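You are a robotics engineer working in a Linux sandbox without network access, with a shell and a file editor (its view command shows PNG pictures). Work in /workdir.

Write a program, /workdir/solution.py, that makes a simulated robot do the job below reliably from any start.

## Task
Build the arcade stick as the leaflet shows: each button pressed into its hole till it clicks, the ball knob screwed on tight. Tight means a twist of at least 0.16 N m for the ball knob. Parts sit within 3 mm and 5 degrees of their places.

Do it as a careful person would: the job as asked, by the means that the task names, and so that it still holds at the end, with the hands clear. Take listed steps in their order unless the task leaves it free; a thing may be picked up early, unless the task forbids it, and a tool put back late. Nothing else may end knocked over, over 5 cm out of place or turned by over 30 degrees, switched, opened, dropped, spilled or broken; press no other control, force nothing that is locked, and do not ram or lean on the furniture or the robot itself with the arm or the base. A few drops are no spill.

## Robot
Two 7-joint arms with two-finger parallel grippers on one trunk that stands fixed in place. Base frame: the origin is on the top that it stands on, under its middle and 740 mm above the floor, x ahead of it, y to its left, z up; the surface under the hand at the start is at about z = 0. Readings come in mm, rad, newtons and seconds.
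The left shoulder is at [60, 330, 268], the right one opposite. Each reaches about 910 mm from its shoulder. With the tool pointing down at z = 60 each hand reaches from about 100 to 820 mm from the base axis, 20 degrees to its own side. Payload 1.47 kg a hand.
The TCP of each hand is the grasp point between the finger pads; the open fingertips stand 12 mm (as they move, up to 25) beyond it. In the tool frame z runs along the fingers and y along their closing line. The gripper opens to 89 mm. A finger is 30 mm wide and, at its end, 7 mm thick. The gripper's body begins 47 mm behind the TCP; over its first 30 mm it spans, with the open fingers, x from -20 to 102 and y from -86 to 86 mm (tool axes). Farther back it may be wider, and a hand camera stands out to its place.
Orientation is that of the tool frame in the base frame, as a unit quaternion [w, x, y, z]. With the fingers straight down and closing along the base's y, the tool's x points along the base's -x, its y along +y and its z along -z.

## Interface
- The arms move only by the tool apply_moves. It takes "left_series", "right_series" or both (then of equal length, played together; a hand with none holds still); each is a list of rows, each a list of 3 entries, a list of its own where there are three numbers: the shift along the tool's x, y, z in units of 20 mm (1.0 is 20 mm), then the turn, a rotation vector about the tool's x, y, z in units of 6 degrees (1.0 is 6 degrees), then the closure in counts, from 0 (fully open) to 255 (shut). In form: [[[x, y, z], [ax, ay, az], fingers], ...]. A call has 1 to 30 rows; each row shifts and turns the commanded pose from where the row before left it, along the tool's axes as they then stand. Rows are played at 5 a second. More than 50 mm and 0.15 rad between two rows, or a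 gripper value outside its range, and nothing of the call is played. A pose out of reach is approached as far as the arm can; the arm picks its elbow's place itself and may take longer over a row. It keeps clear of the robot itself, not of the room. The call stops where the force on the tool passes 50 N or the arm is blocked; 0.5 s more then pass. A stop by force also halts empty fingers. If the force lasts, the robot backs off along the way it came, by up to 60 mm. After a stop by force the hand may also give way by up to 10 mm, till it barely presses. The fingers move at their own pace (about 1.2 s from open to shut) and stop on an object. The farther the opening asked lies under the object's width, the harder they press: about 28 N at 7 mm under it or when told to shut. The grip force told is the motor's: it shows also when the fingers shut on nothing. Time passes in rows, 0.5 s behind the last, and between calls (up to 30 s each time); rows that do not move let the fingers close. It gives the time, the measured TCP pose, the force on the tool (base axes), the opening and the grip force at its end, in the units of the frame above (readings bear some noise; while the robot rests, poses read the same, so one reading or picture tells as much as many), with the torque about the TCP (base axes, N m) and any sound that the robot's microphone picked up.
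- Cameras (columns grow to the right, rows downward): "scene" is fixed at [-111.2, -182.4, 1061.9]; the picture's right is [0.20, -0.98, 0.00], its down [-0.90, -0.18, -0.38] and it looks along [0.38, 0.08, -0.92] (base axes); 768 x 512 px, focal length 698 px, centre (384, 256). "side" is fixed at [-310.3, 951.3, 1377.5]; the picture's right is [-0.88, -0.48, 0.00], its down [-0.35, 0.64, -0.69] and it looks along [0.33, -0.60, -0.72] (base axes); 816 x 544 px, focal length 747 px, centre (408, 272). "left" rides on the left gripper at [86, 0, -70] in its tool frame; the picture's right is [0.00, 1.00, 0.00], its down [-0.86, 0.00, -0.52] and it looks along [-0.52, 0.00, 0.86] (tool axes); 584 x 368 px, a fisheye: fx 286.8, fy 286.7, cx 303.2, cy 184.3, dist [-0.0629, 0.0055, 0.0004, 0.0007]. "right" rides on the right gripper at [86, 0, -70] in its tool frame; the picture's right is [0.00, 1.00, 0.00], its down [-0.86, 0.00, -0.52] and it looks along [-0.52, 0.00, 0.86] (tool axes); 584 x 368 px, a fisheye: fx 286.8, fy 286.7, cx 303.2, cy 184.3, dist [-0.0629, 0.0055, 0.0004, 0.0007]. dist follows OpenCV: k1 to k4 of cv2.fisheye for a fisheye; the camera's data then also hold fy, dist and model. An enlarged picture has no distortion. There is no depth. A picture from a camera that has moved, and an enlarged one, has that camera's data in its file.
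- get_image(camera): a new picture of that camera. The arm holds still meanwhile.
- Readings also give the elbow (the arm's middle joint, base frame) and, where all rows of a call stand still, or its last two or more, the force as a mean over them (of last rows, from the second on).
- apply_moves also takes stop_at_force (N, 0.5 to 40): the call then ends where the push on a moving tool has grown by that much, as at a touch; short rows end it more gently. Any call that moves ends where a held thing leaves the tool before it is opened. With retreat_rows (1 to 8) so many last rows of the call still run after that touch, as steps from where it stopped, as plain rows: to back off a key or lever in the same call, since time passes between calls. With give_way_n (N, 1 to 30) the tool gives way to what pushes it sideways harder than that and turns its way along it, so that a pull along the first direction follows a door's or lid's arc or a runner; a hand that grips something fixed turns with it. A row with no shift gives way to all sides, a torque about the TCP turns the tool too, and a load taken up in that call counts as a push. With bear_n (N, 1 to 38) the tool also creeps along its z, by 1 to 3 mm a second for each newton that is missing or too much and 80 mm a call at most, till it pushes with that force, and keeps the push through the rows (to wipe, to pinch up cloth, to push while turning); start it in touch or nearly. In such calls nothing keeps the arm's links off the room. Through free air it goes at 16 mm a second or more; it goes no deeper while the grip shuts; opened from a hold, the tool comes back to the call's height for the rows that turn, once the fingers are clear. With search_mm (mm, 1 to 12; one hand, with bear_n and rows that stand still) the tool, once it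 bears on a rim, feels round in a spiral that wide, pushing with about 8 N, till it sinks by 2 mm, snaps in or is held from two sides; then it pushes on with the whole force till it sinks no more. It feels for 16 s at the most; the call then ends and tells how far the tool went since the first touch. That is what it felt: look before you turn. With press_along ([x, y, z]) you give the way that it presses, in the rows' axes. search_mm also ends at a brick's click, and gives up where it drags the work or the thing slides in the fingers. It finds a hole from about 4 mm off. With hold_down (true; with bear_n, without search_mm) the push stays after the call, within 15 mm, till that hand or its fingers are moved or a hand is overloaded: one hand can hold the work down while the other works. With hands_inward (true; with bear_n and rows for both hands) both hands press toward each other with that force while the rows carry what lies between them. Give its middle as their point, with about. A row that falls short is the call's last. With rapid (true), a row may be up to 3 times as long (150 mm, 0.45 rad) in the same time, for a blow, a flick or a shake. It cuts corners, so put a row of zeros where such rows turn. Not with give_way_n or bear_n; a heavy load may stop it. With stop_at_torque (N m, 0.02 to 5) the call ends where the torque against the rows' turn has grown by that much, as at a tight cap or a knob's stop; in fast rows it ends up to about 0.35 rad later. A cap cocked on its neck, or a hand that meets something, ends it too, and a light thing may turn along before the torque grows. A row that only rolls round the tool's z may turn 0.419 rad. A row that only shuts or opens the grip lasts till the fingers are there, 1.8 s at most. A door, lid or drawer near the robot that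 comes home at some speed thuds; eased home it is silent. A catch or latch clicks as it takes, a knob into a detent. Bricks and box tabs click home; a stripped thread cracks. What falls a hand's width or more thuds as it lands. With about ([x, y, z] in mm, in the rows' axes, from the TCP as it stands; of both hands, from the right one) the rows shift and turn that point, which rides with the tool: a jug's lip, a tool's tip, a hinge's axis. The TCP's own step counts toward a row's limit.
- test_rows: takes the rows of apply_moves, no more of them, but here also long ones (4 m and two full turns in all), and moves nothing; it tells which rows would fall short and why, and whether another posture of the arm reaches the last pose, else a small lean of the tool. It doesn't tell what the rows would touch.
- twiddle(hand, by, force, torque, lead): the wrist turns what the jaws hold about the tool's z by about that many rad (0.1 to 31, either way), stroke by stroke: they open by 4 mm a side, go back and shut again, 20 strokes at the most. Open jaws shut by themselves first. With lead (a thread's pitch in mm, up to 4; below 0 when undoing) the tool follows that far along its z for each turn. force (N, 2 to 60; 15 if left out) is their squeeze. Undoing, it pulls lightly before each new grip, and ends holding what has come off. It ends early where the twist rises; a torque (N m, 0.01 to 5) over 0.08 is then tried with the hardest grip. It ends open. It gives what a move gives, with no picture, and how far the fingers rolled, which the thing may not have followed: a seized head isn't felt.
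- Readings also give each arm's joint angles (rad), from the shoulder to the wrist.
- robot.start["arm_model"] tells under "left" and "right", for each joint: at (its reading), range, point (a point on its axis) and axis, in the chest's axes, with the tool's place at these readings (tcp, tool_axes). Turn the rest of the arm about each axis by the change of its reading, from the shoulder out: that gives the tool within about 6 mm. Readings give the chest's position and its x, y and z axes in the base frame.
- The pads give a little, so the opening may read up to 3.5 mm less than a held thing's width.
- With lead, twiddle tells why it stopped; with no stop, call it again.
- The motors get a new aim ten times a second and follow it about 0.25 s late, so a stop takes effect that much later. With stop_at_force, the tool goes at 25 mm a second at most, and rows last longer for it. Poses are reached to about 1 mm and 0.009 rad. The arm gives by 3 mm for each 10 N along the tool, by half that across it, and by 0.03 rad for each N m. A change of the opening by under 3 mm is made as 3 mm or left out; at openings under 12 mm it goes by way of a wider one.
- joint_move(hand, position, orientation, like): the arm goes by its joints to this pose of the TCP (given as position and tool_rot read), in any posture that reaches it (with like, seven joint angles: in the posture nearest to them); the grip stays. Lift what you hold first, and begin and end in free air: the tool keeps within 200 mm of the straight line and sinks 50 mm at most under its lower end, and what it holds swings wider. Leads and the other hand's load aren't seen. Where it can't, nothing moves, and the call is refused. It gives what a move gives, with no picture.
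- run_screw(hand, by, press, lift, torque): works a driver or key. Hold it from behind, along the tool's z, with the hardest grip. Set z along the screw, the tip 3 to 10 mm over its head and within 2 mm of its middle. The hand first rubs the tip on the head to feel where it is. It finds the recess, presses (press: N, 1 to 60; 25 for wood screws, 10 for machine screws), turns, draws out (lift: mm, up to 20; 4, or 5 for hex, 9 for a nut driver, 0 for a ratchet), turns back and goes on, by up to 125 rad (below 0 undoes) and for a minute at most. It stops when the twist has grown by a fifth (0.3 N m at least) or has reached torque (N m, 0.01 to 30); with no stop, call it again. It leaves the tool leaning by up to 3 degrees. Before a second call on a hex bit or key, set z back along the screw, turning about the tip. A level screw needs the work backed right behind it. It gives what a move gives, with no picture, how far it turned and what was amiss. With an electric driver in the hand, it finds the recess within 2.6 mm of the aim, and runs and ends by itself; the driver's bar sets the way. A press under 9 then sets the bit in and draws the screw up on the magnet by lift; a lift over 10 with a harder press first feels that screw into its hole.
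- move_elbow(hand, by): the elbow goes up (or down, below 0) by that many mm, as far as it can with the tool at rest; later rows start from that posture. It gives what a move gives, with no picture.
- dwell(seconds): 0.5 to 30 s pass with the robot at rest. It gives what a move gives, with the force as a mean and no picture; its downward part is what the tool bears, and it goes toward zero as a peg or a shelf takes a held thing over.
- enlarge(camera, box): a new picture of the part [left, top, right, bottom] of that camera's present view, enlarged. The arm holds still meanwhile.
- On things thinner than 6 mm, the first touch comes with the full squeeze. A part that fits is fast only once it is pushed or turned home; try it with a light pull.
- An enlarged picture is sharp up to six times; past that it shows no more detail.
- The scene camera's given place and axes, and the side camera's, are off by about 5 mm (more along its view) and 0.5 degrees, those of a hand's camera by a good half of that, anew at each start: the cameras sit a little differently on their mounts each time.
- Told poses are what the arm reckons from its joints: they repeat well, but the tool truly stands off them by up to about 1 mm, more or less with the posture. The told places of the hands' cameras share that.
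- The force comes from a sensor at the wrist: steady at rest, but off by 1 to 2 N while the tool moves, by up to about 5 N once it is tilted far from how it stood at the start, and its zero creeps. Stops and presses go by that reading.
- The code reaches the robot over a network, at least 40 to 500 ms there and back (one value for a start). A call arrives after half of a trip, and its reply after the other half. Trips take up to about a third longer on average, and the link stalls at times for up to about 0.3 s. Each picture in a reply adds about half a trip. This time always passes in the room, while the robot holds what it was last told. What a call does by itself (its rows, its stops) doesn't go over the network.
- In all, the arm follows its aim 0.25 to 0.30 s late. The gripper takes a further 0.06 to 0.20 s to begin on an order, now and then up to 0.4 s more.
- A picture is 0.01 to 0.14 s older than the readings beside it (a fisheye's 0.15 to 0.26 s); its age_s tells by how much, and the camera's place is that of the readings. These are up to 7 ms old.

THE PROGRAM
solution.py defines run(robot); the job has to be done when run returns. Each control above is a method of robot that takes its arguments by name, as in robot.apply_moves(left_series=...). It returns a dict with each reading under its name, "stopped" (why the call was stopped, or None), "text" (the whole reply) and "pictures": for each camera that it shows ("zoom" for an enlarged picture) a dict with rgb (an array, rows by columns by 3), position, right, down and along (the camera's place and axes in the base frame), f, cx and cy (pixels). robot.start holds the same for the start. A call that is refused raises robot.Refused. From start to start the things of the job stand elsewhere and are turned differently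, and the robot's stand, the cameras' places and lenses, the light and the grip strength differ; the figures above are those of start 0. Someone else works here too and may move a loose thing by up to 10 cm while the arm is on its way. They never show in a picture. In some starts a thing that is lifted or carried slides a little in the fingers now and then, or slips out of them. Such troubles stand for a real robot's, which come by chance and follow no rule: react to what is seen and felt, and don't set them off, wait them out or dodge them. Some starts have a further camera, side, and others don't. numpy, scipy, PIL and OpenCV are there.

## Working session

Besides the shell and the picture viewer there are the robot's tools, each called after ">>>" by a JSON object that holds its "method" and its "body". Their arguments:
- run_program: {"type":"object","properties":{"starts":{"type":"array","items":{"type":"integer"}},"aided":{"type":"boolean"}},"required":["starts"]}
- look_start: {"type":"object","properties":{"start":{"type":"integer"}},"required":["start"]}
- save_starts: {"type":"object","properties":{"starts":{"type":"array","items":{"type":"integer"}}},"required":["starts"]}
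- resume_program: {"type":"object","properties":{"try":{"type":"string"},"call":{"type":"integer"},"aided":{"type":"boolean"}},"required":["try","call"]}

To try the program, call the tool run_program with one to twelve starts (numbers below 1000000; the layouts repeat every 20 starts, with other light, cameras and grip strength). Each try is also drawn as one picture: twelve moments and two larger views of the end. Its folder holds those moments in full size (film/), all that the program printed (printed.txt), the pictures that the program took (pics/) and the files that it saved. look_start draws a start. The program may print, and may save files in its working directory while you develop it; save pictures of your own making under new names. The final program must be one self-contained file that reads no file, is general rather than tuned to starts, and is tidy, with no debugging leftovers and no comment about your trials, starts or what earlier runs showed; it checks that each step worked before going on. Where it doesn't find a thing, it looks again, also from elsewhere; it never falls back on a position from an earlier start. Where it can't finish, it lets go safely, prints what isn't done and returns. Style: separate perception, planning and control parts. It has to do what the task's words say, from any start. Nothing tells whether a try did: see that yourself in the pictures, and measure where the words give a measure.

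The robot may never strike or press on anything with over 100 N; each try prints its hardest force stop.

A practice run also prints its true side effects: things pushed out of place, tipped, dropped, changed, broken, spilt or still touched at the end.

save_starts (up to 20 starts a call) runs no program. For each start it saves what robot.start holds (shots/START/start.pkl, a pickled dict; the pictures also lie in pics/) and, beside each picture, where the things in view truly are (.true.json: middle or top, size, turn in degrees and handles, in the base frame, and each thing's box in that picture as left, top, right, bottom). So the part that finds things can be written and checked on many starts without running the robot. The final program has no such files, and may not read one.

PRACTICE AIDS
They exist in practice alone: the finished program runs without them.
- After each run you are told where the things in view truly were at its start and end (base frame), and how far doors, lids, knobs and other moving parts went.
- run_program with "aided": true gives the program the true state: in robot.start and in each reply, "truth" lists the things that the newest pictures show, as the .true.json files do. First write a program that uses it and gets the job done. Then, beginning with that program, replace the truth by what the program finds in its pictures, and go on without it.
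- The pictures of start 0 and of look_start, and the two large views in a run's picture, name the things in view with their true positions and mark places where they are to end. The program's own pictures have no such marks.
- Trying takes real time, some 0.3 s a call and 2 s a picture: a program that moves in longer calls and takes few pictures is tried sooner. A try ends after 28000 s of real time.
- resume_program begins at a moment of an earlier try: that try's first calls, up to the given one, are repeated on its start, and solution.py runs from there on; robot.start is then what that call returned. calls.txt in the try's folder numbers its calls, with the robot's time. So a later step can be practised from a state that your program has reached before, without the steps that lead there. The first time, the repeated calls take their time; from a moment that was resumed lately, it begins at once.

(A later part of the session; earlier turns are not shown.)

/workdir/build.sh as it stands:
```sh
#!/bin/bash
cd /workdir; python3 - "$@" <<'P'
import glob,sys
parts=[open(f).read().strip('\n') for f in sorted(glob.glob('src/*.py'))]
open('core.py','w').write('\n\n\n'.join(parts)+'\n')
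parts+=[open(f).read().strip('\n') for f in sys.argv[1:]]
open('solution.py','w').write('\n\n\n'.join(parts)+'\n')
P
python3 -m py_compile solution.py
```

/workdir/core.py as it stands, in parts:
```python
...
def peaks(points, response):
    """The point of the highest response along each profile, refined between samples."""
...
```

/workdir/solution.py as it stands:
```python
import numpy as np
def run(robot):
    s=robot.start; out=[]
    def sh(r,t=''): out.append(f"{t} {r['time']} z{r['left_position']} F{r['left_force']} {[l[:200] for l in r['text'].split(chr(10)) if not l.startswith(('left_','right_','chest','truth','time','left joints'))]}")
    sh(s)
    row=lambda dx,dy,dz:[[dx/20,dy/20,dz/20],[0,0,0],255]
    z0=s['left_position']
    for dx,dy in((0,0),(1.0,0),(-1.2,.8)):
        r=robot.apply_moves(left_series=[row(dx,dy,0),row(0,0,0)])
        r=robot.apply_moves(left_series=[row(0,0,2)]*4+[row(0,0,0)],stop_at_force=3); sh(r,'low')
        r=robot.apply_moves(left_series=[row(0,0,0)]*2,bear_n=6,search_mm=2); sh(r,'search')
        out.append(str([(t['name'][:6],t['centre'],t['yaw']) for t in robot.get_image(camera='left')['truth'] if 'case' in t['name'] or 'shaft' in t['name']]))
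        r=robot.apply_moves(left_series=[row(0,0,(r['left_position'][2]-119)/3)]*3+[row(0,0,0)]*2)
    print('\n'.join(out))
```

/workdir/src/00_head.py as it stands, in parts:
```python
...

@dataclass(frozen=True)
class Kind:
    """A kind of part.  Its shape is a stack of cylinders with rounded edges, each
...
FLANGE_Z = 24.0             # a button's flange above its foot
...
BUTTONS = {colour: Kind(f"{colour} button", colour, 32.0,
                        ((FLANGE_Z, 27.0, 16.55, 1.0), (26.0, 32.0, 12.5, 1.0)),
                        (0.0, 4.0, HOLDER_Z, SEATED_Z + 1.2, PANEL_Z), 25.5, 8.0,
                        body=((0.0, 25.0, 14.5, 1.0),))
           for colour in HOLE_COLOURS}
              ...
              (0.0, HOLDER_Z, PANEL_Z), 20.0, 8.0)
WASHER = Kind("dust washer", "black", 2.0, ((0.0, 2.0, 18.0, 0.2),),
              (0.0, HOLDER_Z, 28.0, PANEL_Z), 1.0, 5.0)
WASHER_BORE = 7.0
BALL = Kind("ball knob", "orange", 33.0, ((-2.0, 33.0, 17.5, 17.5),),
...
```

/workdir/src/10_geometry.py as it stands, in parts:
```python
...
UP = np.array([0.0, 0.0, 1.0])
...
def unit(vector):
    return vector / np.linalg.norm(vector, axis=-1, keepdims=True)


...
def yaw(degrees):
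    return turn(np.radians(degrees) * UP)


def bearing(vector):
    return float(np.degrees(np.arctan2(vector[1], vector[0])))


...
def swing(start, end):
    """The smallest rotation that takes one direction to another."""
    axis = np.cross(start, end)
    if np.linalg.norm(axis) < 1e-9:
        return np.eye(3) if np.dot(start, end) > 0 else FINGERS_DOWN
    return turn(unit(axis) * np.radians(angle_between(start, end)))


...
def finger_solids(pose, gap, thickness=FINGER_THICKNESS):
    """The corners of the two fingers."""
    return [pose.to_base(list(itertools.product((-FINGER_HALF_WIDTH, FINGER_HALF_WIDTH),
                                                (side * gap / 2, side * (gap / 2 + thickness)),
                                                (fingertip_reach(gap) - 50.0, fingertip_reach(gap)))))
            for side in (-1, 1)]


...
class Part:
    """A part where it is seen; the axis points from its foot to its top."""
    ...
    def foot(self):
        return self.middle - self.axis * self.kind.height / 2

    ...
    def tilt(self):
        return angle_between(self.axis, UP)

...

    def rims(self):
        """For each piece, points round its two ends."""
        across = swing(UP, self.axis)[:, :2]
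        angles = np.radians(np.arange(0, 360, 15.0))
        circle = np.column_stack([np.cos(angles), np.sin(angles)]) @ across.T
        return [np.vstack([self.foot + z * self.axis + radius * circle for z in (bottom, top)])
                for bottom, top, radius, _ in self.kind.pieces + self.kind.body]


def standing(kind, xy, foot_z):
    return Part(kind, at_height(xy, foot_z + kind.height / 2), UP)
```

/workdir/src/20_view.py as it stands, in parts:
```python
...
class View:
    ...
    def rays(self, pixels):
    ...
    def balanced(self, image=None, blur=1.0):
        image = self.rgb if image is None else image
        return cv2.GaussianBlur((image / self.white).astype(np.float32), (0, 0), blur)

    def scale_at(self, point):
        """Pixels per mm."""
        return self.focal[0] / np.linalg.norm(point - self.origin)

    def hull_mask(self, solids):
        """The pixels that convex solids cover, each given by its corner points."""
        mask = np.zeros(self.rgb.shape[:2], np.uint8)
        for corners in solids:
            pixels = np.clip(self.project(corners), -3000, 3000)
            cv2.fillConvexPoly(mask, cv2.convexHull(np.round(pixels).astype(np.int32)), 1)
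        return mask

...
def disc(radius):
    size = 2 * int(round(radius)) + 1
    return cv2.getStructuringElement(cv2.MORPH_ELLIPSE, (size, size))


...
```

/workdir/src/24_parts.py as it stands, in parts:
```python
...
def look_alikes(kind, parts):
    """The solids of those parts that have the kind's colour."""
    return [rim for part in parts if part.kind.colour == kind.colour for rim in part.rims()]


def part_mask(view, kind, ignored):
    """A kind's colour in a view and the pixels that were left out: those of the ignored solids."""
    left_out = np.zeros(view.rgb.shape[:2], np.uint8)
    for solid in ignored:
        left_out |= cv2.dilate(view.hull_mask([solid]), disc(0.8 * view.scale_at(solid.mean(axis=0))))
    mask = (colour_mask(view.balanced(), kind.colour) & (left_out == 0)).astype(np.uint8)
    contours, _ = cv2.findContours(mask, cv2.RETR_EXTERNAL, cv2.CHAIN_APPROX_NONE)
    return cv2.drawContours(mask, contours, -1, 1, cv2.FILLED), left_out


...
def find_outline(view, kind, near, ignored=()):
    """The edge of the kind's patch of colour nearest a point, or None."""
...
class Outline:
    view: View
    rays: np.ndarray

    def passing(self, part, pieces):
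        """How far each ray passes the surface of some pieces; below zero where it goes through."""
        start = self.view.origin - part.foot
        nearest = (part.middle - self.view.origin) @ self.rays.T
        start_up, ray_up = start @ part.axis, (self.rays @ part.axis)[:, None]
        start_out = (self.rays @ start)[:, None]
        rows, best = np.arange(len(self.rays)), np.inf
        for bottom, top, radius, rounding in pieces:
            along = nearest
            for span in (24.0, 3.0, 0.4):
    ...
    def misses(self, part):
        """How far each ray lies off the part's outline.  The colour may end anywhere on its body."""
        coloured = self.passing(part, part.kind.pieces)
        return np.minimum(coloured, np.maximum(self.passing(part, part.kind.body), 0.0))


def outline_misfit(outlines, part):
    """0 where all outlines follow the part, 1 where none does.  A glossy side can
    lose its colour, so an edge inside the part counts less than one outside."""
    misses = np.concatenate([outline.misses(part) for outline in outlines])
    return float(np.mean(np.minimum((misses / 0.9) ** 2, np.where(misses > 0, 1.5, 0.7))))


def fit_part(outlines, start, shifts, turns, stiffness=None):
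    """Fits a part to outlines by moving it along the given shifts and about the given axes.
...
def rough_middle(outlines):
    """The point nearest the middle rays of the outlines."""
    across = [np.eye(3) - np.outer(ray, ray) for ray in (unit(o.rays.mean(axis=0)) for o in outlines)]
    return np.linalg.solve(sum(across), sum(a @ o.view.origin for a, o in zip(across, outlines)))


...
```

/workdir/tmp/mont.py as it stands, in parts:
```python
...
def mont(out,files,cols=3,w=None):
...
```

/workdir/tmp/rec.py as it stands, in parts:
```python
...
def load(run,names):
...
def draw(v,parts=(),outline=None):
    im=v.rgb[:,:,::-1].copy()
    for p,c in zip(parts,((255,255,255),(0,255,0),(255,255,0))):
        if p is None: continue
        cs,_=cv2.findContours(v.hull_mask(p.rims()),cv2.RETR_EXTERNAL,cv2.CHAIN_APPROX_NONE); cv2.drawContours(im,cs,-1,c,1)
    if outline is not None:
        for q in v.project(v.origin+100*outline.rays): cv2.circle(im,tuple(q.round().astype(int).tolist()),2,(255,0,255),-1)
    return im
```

View /workdir/tmp/m1.png

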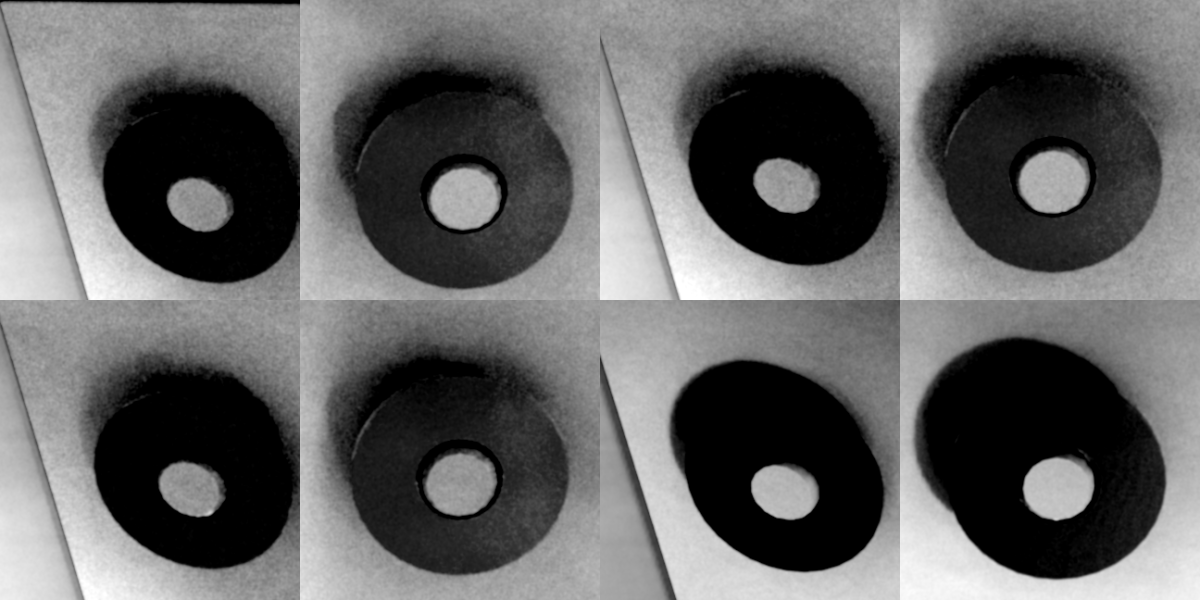

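```bash
cd /workdir
python3 - <<'P'
s=open('src/00_head.py').read()
s=s.replace("((FLANGE_Z, 27.0, 16.55, 1.0), (26.0, 32.0, 12.5, 1.0)),","((FLANGE_Z, 27.0, 16.55, 1.0), (24.0, 32.0, 12.5, 2.0)),")
s=s.replace("body=((0.0, 25.0, 14.5, 1.0),))","body=((0.0, 27.0, 14.5, 3.5),))")
s=s.replace("((0.0, 2.0, 18.0, 0.2),)","((0.0, 2.0, 18.9, 0.2),)").replace("WASHER_BORE = 7.0","WASHER_BORE = 7.5")
open('src/00_head.py','w').write(s)
s=open('src/10_geometry.py').read()
a=s.index('    def rims(self):'); b=s.index('def standing(')
s=s[:a]+'''    def solids(self):
        """For each piece, points on its surface."""
        angles = np.radians(np.arange(0, 360, 10.0))
        circle = np.column_stack([np.cos(angles), np.sin(angles)]) @ swing(UP, self.axis)[:, :2].T
        bend = np.radians(np.arange(0, 91, 15.0))
        solids = []
        for bottom, top, radius, rounding in self.kind.pieces + self.kind.body:
            rise, radii = rounding * (1 - np.sin(bend)), radius - rounding * (1 - np.cos(bend))
            rings = zip(np.append(bottom + rise, top - rise), np.tile(radii, 2))
            solids.append(np.vstack([self.foot + z * self.axis + r * circle for z, r in rings]))
        return solids

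    @property
    def lowest(self):
        return max(np.vstack(self.solids())[:, 2].min(), self.foot[2] if self.tilt < 20.0 else -np.inf)


'''+s[b:]
open('src/10_geometry.py','w').write(s)
s=open('src/24_parts.py').read()
s=s.replace("[rim for part in parts if part.kind.colour == kind.colour for rim in part.rims()]","[solid for part in parts if part.kind.colour == kind.colour for solid in part.solids()]")
s=s.replace('''    rays: np.ndarray

''','''    rays: np.ndarray
    whole: bool = False     # whether it takes in the part's body for certain

''')
s=s.replace('''        return np.minimum(coloured, np.maximum(self.passing(part, part.kind.body), 0.0))''','''        body = self.passing(part, part.kind.body)
        return np.minimum(coloured, body if self.whole else np.maximum(body, 0.0))''')
s=s.replace('''@dataclass
class Outline''','''def trace_outline(view, part, reach, ignored=()):
    """The strongest edges of any colour within reach of the outline that a part would have."""
    scale = view.scale_at(part.middle)
    contours, _ = cv2.findContours(view.hull_mask(part.solids()), cv2.RETR_EXTERNAL, cv2.CHAIN_APPROX_NONE)
    if not contours:
        return Outline(view, np.zeros((0, 3)), True)
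    line = gaussian_filter1d(max(contours, key=len)[:, 0].astype(float), 4.0, axis=0, mode="wrap")
    along = unit(np.roll(line, 2, axis=0) - np.roll(line, -2, axis=0) + 1e-9)
    offsets = np.arange(-reach - 0.5, reach + 0.51, 0.1) * scale
    pixels = line[:, None] + along[:, None, ::-1] * [1.0, -1.0] * offsets[None, :, None]
    maps = pixels.astype(np.float32)
    values = cv2.remap(view.balanced(), maps[..., 0], maps[..., 1], cv2.INTER_LINEAR,
                       borderMode=cv2.BORDER_REPLICATE)
    values = gaussian_filter1d(values, 0.5 * scale, axis=0, mode="wrap")
    slope = np.linalg.norm(gaussian_filter1d(values, 1.5, axis=1, order=1), axis=2)
    found, strength = peaks(pixels[:, 4:-4], slope[:, 4:-4])
    cut = cv2.dilate(covered(view, ignored), disc(2), borderType=cv2.BORDER_CONSTANT, borderValue=1)
    free = cut[tuple(np.round(line[:, ::-1]).astype(int).T)] == 0
    chosen = np.flatnonzero(free)[::max(1, len(line) // 100)]
    return Outline(view, view.rays(found[chosen]), True, strength[chosen] > 0.5)


@dataclass
class Outline''')
s=s.replace('''def part_mask(view, kind, ignored):''','''def covered(view, solids):
    """The pixels of some solids, with a margin."""
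    mask = np.zeros(view.rgb.shape[:2], np.uint8)
    for solid in solids:
        mask |= cv2.dilate(view.hull_mask([solid]), disc(0.8 * view.scale_at(solid.mean(axis=0))))
    return mask


def part_mask(view, kind, ignored):''')
s=s.replace('''    left_out = np.zeros(view.rgb.shape[:2], np.uint8)
    for solid in ignored:
        left_out |= cv2.dilate(view.hull_mask([solid]), disc(0.8 * view.scale_at(solid.mean(axis=0))))
''','''    left_out = covered(view, ignored)
''')
s=s.replace('''for certain
''','''for certain
    clear: np.ndarray = None
''')
open('src/24_parts.py','w').write(s)
s=open('tmp/rec.py').read().replace('p.rims()','p.solids()'); open('tmp/rec.py','w').write(s)
P
./build.sh tmp/dev.py; cat > tmp/v5.py <<'P'
from rec import *
ims=[]
for r in load('015_start2',['locate_part']):
    if r['n'] in(162,):
        views,kind,near,known=r['args']
        O=[find_outline(v,kind,near) for v in views]
        for o in O: o.whole=True
        m=rough_middle(O); fits=[]
        for h in range(0,360,45):
            ax=yaw(h)[:,0]; p=fit_part(O,Part(kind,m,ax),np.eye(3),swing(UP,ax).T[:2]); fits.append((outline_misfit(O,p),p)); print(h,round(fits[-1][0],2),p.middle.round(1),p.tilt.__round__(),round(bearing(p.axis)),p.lowest.round(1))
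        p=min(fits,key=lambda f:f[0])[1]
        ims+=[cv2.resize(draw(v,[p])[150:450,150:450],(584,584),interpolation=cv2.INTER_CUBIC) for v in views]
for r in load('015_start6',['locate_held']):
    v,e,tool,gap,known=r['args']
    if len(ims)<3 or not e.kind.body: ims.append(draw(v,[e],trace_outline(v,e,2.0,finger_solids(tool,gap))))
mont('/workdir/tmp/m1.png',ims,3,500)
P
python3 tmp/v5.py
```

```text
0 0.5 [352.7 133.5  65.8] 78 -20 49.0
45 0.74 [350.4 132.9  75.1] 55 79 55.4
90 0.77 [349.7 132.2  76.6] 54 81 56.9
135 0.59 [350.  134.2  66.9] 86 167 51.0
180 0.48 [349.9 133.4  66.6] 88 170 50.4
225 0.58 [350.7 133.4  67.5] 32 -107 47.6
270 0.72 [348.7 126.9  71.7] 121 -101 52.3
315 0.45 [352.3 133.2  66.3] 78 -20 49.5
```

View /workdir/tmp/m1.png

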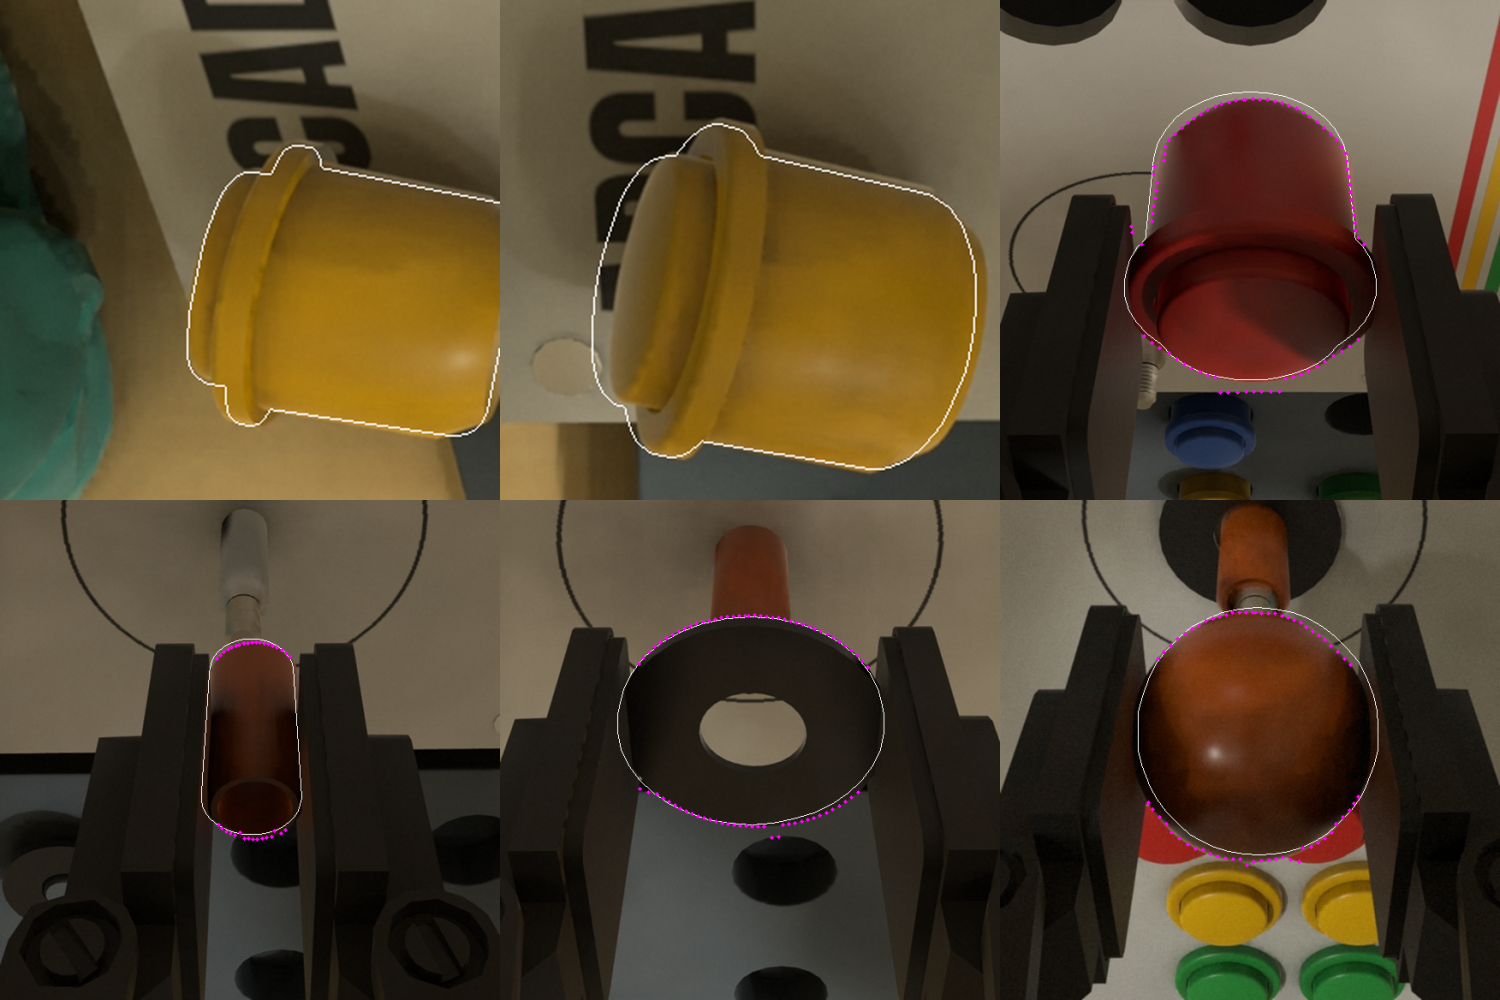

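```bash
cd /workdir && cat build.sh && wc -l src/*.py
```

```text
#!/bin/bash
cd /workdir; python3 - "$@" <<'P'
import glob,sys
parts=[open(f).read().strip('\n') for f in sorted(glob.glob('src/*.py'))]
open('core.py','w').write('\n\n\n'.join(parts)+'\n')
parts+=[open(f).read().strip('\n') for f in sys.argv[1:]]
open('solution.py','w').write('\n\n\n'.join(parts)+'\n')
P
python3 -m py_compile solution.py
   89 src/00_head.py
  148 src/10_geometry.py
   96 src/20_view.py
  149 src/22_case.py
  196 src/24_parts.py
  106 src/26_washer.py
  115 src/30_plan.py
  181 src/40_arm.py
  206 src/50_job.py
 1286 total
```

```bash
cd /workdir && cat src/00_head.py src/10_geometry.py src/20_view.py
```

```text
"""Builds the arcade stick as its leaflet shows.

Order: the red, yellow, green and blue pairs of buttons, then the shaft sleeve,
the dust washer and the ball knob.  Lengths are in mm and forces in newtons;
points are in the base frame unless a name says otherwise.

Sections: the kit, geometry, perception, planning, control, the job.
"""
import itertools
from dataclasses import dataclass

import cv2
import numpy as np
from scipy.ndimage import gaussian_filter, gaussian_filter1d, map_coordinates
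from scipy.optimize import least_squares
from scipy.spatial.transform import Rotation

# =============================================================================
# The kit and the hand
# =============================================================================

# The case, in its own frame: origin under its middle, y from the buttons to the stick.
CASE_HALF = np.array([105.0, 150.0])
PANEL_Z = 52.0
HOLE_RADIUS = 15.0
HOLES = np.array([(x + row, y) for x, y in ((-24, 0), (-10, -37), (-10, -76), (-17, -115))
                  for row in (0, 39)], float)
HOLE_COLOURS = ("red", "red", "yellow", "yellow", "green", "green", "blue", "blue")
SHAFT = np.array([0.0, 88.0])
SHAFT_TOP_Z = 89.0
RING_RADIUS = 36.0          # printed on the panel round the shaft
HOLDER_Z = 20.0


@dataclass(frozen=True)
class Kind:
    """A kind of part.  Its shape is a stack of cylinders with rounded edges, each
    given as (bottom, top, radius, rounding) along the axis from the part's foot."""
    name: str
    colour: str
    height: float
    pieces: tuple           # these always show their colour
    levels: tuple           # heights at which its foot can stand
    grip_z: float           # where the fingers press, above its foot
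    overlap: float          # how far the fingertips go past that
    body: tuple = ()        # pieces that may be hidden, or may mirror what is round them

    @property
    def radius(self):
        return max(piece[2] for piece in self.pieces)


FLANGE_Z = 24.0             # a button's flange above its foot
SEATED_Z = PANEL_Z - FLANGE_Z
BUTTONS = {colour: Kind(f"{colour} button", colour, 32.0,
                        ((FLANGE_Z, 27.0, 16.55, 1.0), (24.0, 32.0, 12.5, 2.0)),
                        (0.0, 4.0, HOLDER_Z, SEATED_Z + 1.2, PANEL_Z), 25.5, 8.0,
                        body=((0.0, 27.0, 14.5, 3.5),))
           for colour in HOLE_COLOURS}
SLEEVE = Kind("shaft sleeve", "orange", 27.0, ((0.0, 27.0, 6.5, 0.5),),
              (0.0, HOLDER_Z, PANEL_Z), 20.0, 8.0)
WASHER = Kind("dust washer", "black", 2.0, ((0.0, 2.0, 18.9, 0.2),),
              (0.0, HOLDER_Z, 28.0, PANEL_Z), 1.0, 5.0)
WASHER_BORE = 7.5
BALL = Kind("ball knob", "orange", 33.0, ((-2.0, 33.0, 17.5, 17.5),),
            (0.0, HOLDER_Z, PANEL_Z), 15.5, 11.5)
BALL_SEAT_Z = 80.0
THREAD_PITCH = 1.0
TIGHT = 0.3                 # N m; the task asks for 0.16 at least

# Hues (degrees) and the least saturation at each, with the panel as white.
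COLOURS = {"red": ((-20, 11), (0.45, 0.55)), "orange": ((13, 30), (0.45, 0.72)),
           "yellow": ((35, 44, 60), (0.82, 0.52, 0.52)), "green": ((86, 150), (0.35, 0.35)),
           "blue": ((-154, -114), (0.42, 0.42))}

# The hand, in the tool frame.
CAMERA_PLACE = np.array([86.0, 0.0, -70.0])
CAMERA_PITCH = 31.1         # degrees between the camera's view and the fingers
FULL_GAP = 88.8
FINGER_HALF_WIDTH = 15.0
FINGER_THICKNESS = 7.0
SHOULDER_Z = 268.0
WRIST_BEHIND = 247.0        # the wrist's middle, from the TCP: along the fingers and across them
WRIST_ASIDE = 76.0
SHOULDERS = {"left": np.array([60.0, 330.0]), "right": np.array([60.0, -330.0])}


class Trouble(Exception):
    """A step could not be done."""
# =============================================================================
# Geometry
# =============================================================================

UP = np.array([0.0, 0.0, 1.0])
FINGERS_DOWN = np.diag([-1.0, 1.0, -1.0])


def unit(vector):
    return vector / np.linalg.norm(vector, axis=-1, keepdims=True)


def at_height(xy, z):
    xy = np.asarray(xy, float)[..., :2]
    return np.concatenate([xy, np.full(xy.shape[:-1] + (1,), float(z))], axis=-1)


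def turn(rotation_vector):
    return Rotation.from_rotvec(rotation_vector).as_matrix()


def turn_vector(matrix):
    return Rotation.from_matrix(matrix).as_rotvec()


def yaw(degrees):
    return turn(np.radians(degrees) * UP)


def bearing(vector):
    return float(np.degrees(np.arctan2(vector[1], vector[0])))


def wrap(degrees):
    return (degrees + 180.0) % 360.0 - 180.0


def angle_between(a, b):
    return float(np.degrees(np.arctan2(np.linalg.norm(np.cross(a, b)), np.dot(a, b))))


def swing(start, end):
    """The smallest rotation that takes one direction to another."""
    axis = np.cross(start, end)
    if np.linalg.norm(axis) < 1e-9:
        return np.eye(3) if np.dot(start, end) > 0 else FINGERS_DOWN
    return turn(unit(axis) * np.radians(angle_between(start, end)))


def tool_axes(heading, pitch=0.0):
    """Fingers down.  At heading 0 the camera is on the robot's side of the hand;
    a positive pitch swings the fingertips toward the camera's side."""
    return yaw(heading) @ turn([0.0, np.radians(pitch), 0.0]) @ FINGERS_DOWN


def heading_and_lean(axes):
    """Splits an orientation into a heading and a rotation vector about a level axis."""
    lean = swing(-UP, axes[:, 2])
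    heading = bearing(-(lean.T @ axes)[:, 0])
    return heading, yaw(-heading) @ turn_vector(lean)


def fingertip_reach(gap):
    """How far the fingertips stand beyond the TCP: the fingers swing on 55 mm links."""
    return np.sqrt(55.0 ** 2 - (35.5 - (FULL_GAP - gap) / 2) ** 2) - 30.3


@dataclass
class Pose:
    position: np.ndarray
    axes: np.ndarray

    def to_base(self, points):
        return self.position + np.asarray(points, float) @ self.axes.T

    def to_local(self, points):
        return (np.asarray(points, float) - self.position) @ self.axes

    def moved(self, shift):
        return Pose(self.position + shift, self.axes)

    def at_z(self, z):
        return Pose(at_height(self.position, z), self.axes)


def finger_solids(pose, gap, thickness=FINGER_THICKNESS):
    """The corners of the two fingers."""
    return [pose.to_base(list(itertools.product((-FINGER_HALF_WIDTH, FINGER_HALF_WIDTH),
                                                (side * gap / 2, side * (gap / 2 + thickness)),
                                                (fingertip_reach(gap) - 50.0, fingertip_reach(gap)))))
            for side in (-1, 1)]


@dataclass
class Case:
    middle: np.ndarray
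    heading: float

    def to_base(self, xy, z=PANEL_Z):
        return at_height(self.middle + np.asarray(xy, float) @ yaw(self.heading)[:2, :2].T, z)

    def to_local(self, points):
        return (np.asarray(points, float)[..., :2] - self.middle) @ yaw(self.heading)[:2, :2]

    def covers(self, point, margin=0.0):
        return bool(np.all(np.abs(self.to_local(point)) < CASE_HALF + margin))


@dataclass
class Part:
    """A part where it is seen; the axis points from its foot to its top."""
    kind: Kind
    middle: np.ndarray
    axis: np.ndarray

    @property
    def foot(self):
        return self.middle - self.axis * self.kind.height / 2

    @property
    def tilt(self):
        return angle_between(self.axis, UP)

    def seen_from(self, pose):
        return Part(self.kind, pose.to_local(self.middle), self.axis @ pose.axes)

    def carried_by(self, pose):
        return Part(self.kind, pose.to_base(self.middle), pose.axes @ self.axis)

    def solids(self):
        """For each piece, points on its surface."""
        angles = np.radians(np.arange(0, 360, 10.0))
        circle = np.column_stack([np.cos(angles), np.sin(angles)]) @ swing(UP, self.axis)[:, :2].T
        bend = np.radians(np.arange(0, 91, 15.0))
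        solids = []
        for bottom, top, radius, rounding in self.kind.pieces + self.kind.body:
            rise, radii = rounding * (1 - np.sin(bend)), radius - rounding * (1 - np.cos(bend))
            rings = zip(np.append(bottom + rise, top - rise), np.tile(radii, 2))
            solids.append(np.vstack([self.foot + z * self.axis + r * circle for z, r in rings]))
        return solids

    @property
    def lowest(self):
        return max(np.vstack(self.solids())[:, 2].min(), self.foot[2] if self.tilt < 20.0 else -np.inf)


def standing(kind, xy, foot_z):
    return Part(kind, at_height(xy, foot_z + kind.height / 2), UP)
# =============================================================================
# Perception: cameras
# =============================================================================

class View:
    """A picture and its camera.  The mount is the camera's offset from its told
    place: a shift (mm) and a turn (rad) in the camera's own axes.  White is the
    panel's colour in this camera."""

    def __init__(self, picture, mount=np.zeros(6), white=np.ones(3)):
        self.picture = picture
        self.white = white
        self.rgb = picture.get("rgb")
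        told = np.column_stack([picture["right"], picture["down"], picture["along"]])
        self.origin = np.asarray(picture["position"], float) + told @ mount[:3]
        self.axes = told @ turn(mount[3:])
        self.focal = np.array([picture["f"], picture.get("fy", picture["f"])], float)
        self.centre = np.array([picture["cx"], picture["cy"]], float) - 0.5
        self.fisheye = picture["dist"] if picture.get("model") == "fisheye" else None

    def _bend(self, angle):
        return angle * (1 + sum(k * angle ** (2 * n + 2) for n, k in enumerate(self.fisheye)))

    def project(self, points):
        local = (np.asarray(points, float) - self.origin) @ self.axes
        if self.fisheye is None:
            scale = 1.0 / np.maximum(local[..., 2], 1e-3)
        else:
            radius = np.maximum(np.hypot(local[..., 0], local[..., 1]), 1e-9)
            scale = self._bend(np.arctan2(radius, local[..., 2])) / radius
        return local[..., :2] * scale[..., None] * self.focal + self.centre

    def rays(self, pixels):
        flat = (np.asarray(pixels, float) - self.centre) / self.focal
        depth = np.ones(flat.shape[:-1])
        if self.fisheye is not None:
            bent = np.maximum(np.linalg.norm(flat, axis=-1), 1e-9)
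            angle = bent.copy()
            for _ in range(8):
                angle += bent - self._bend(angle)
            depth = bent / np.tan(angle)
        return unit(np.concatenate([flat, depth[..., None]], axis=-1)) @ self.axes.T

    def on_level(self, pixels, z):
        rays = self.rays(pixels)
        return self.origin + rays * (z - self.origin[2]) / np.minimum(rays[..., 2:], -1e-3)

    def sample(self, channel, points):
        """Values of a one-channel image where the points are seen; NaN outside it."""
        pixels = self.project(points)
        return map_coordinates(channel, [pixels[..., 1], pixels[..., 0]], order=1, cval=np.nan)

    def grey(self):
        return gaussian_filter(self.rgb.mean(axis=2), 0.8)

    def balanced(self, image=None, blur=1.0):
        image = self.rgb if image is None else image
        return cv2.GaussianBlur((image / self.white).astype(np.float32), (0, 0), blur)

    def scale_at(self, point):
        """Pixels per mm."""
        return self.focal[0] / np.linalg.norm(point - self.origin)

    def hull_mask(self, solids):
        """The pixels that convex solids cover, each given by its corner points."""
        mask = np.zeros(self.rgb.shape[:2], np.uint8)
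        for corners in solids:
            pixels = np.clip(self.project(corners), -3000, 3000)
            cv2.fillConvexPoly(mask, cv2.convexHull(np.round(pixels).astype(np.int32)), 1)
        return mask

    def plan(self, z, low, high, step=1.0, image=None):
        """The level plane at z as a map (rows along x, columns along y), and where it is seen."""
        x, y = np.meshgrid(np.arange(low[0], high[0], step), np.arange(low[1], high[1], step),
                           indexing="ij")
        pixels = self.project(at_height(np.stack([x, y], axis=-1), z)).astype(np.float32)
        seen = np.all((pixels >= 0) & (pixels <= np.array(self.rgb.shape[1::-1]) - 1), axis=-1)
        image = self.rgb if image is None else image
        return cv2.remap(image, pixels[..., 0], pixels[..., 1], cv2.INTER_LINEAR), seen


def disc(radius):
    size = 2 * int(round(radius)) + 1
    return cv2.getStructuringElement(cv2.MORPH_ELLIPSE, (size, size))


def round_spots(mask, least, most):
    """Middles and radii of the largest circles that fit into a mask, the widest first."""
    depth = cv2.distanceTransform(mask.astype(np.uint8), cv2.DIST_L2, cv2.DIST_MASK_PRECISE)
    depth = cv2.GaussianBlur(depth, (0, 0), 1.5)
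    cells = np.argwhere((depth >= least) & (depth == cv2.dilate(depth, disc(least))))
    spots = []
    for cell in sorted(cells, key=lambda cell: -depth[tuple(cell)]):
        if all(np.linalg.norm(cell - other) > 1.5 * radius for other, radius in spots):
            spots.append((cell.astype(float), float(depth[tuple(cell)])))
    return [(cell, radius) for cell, radius in spots if radius <= most]
```

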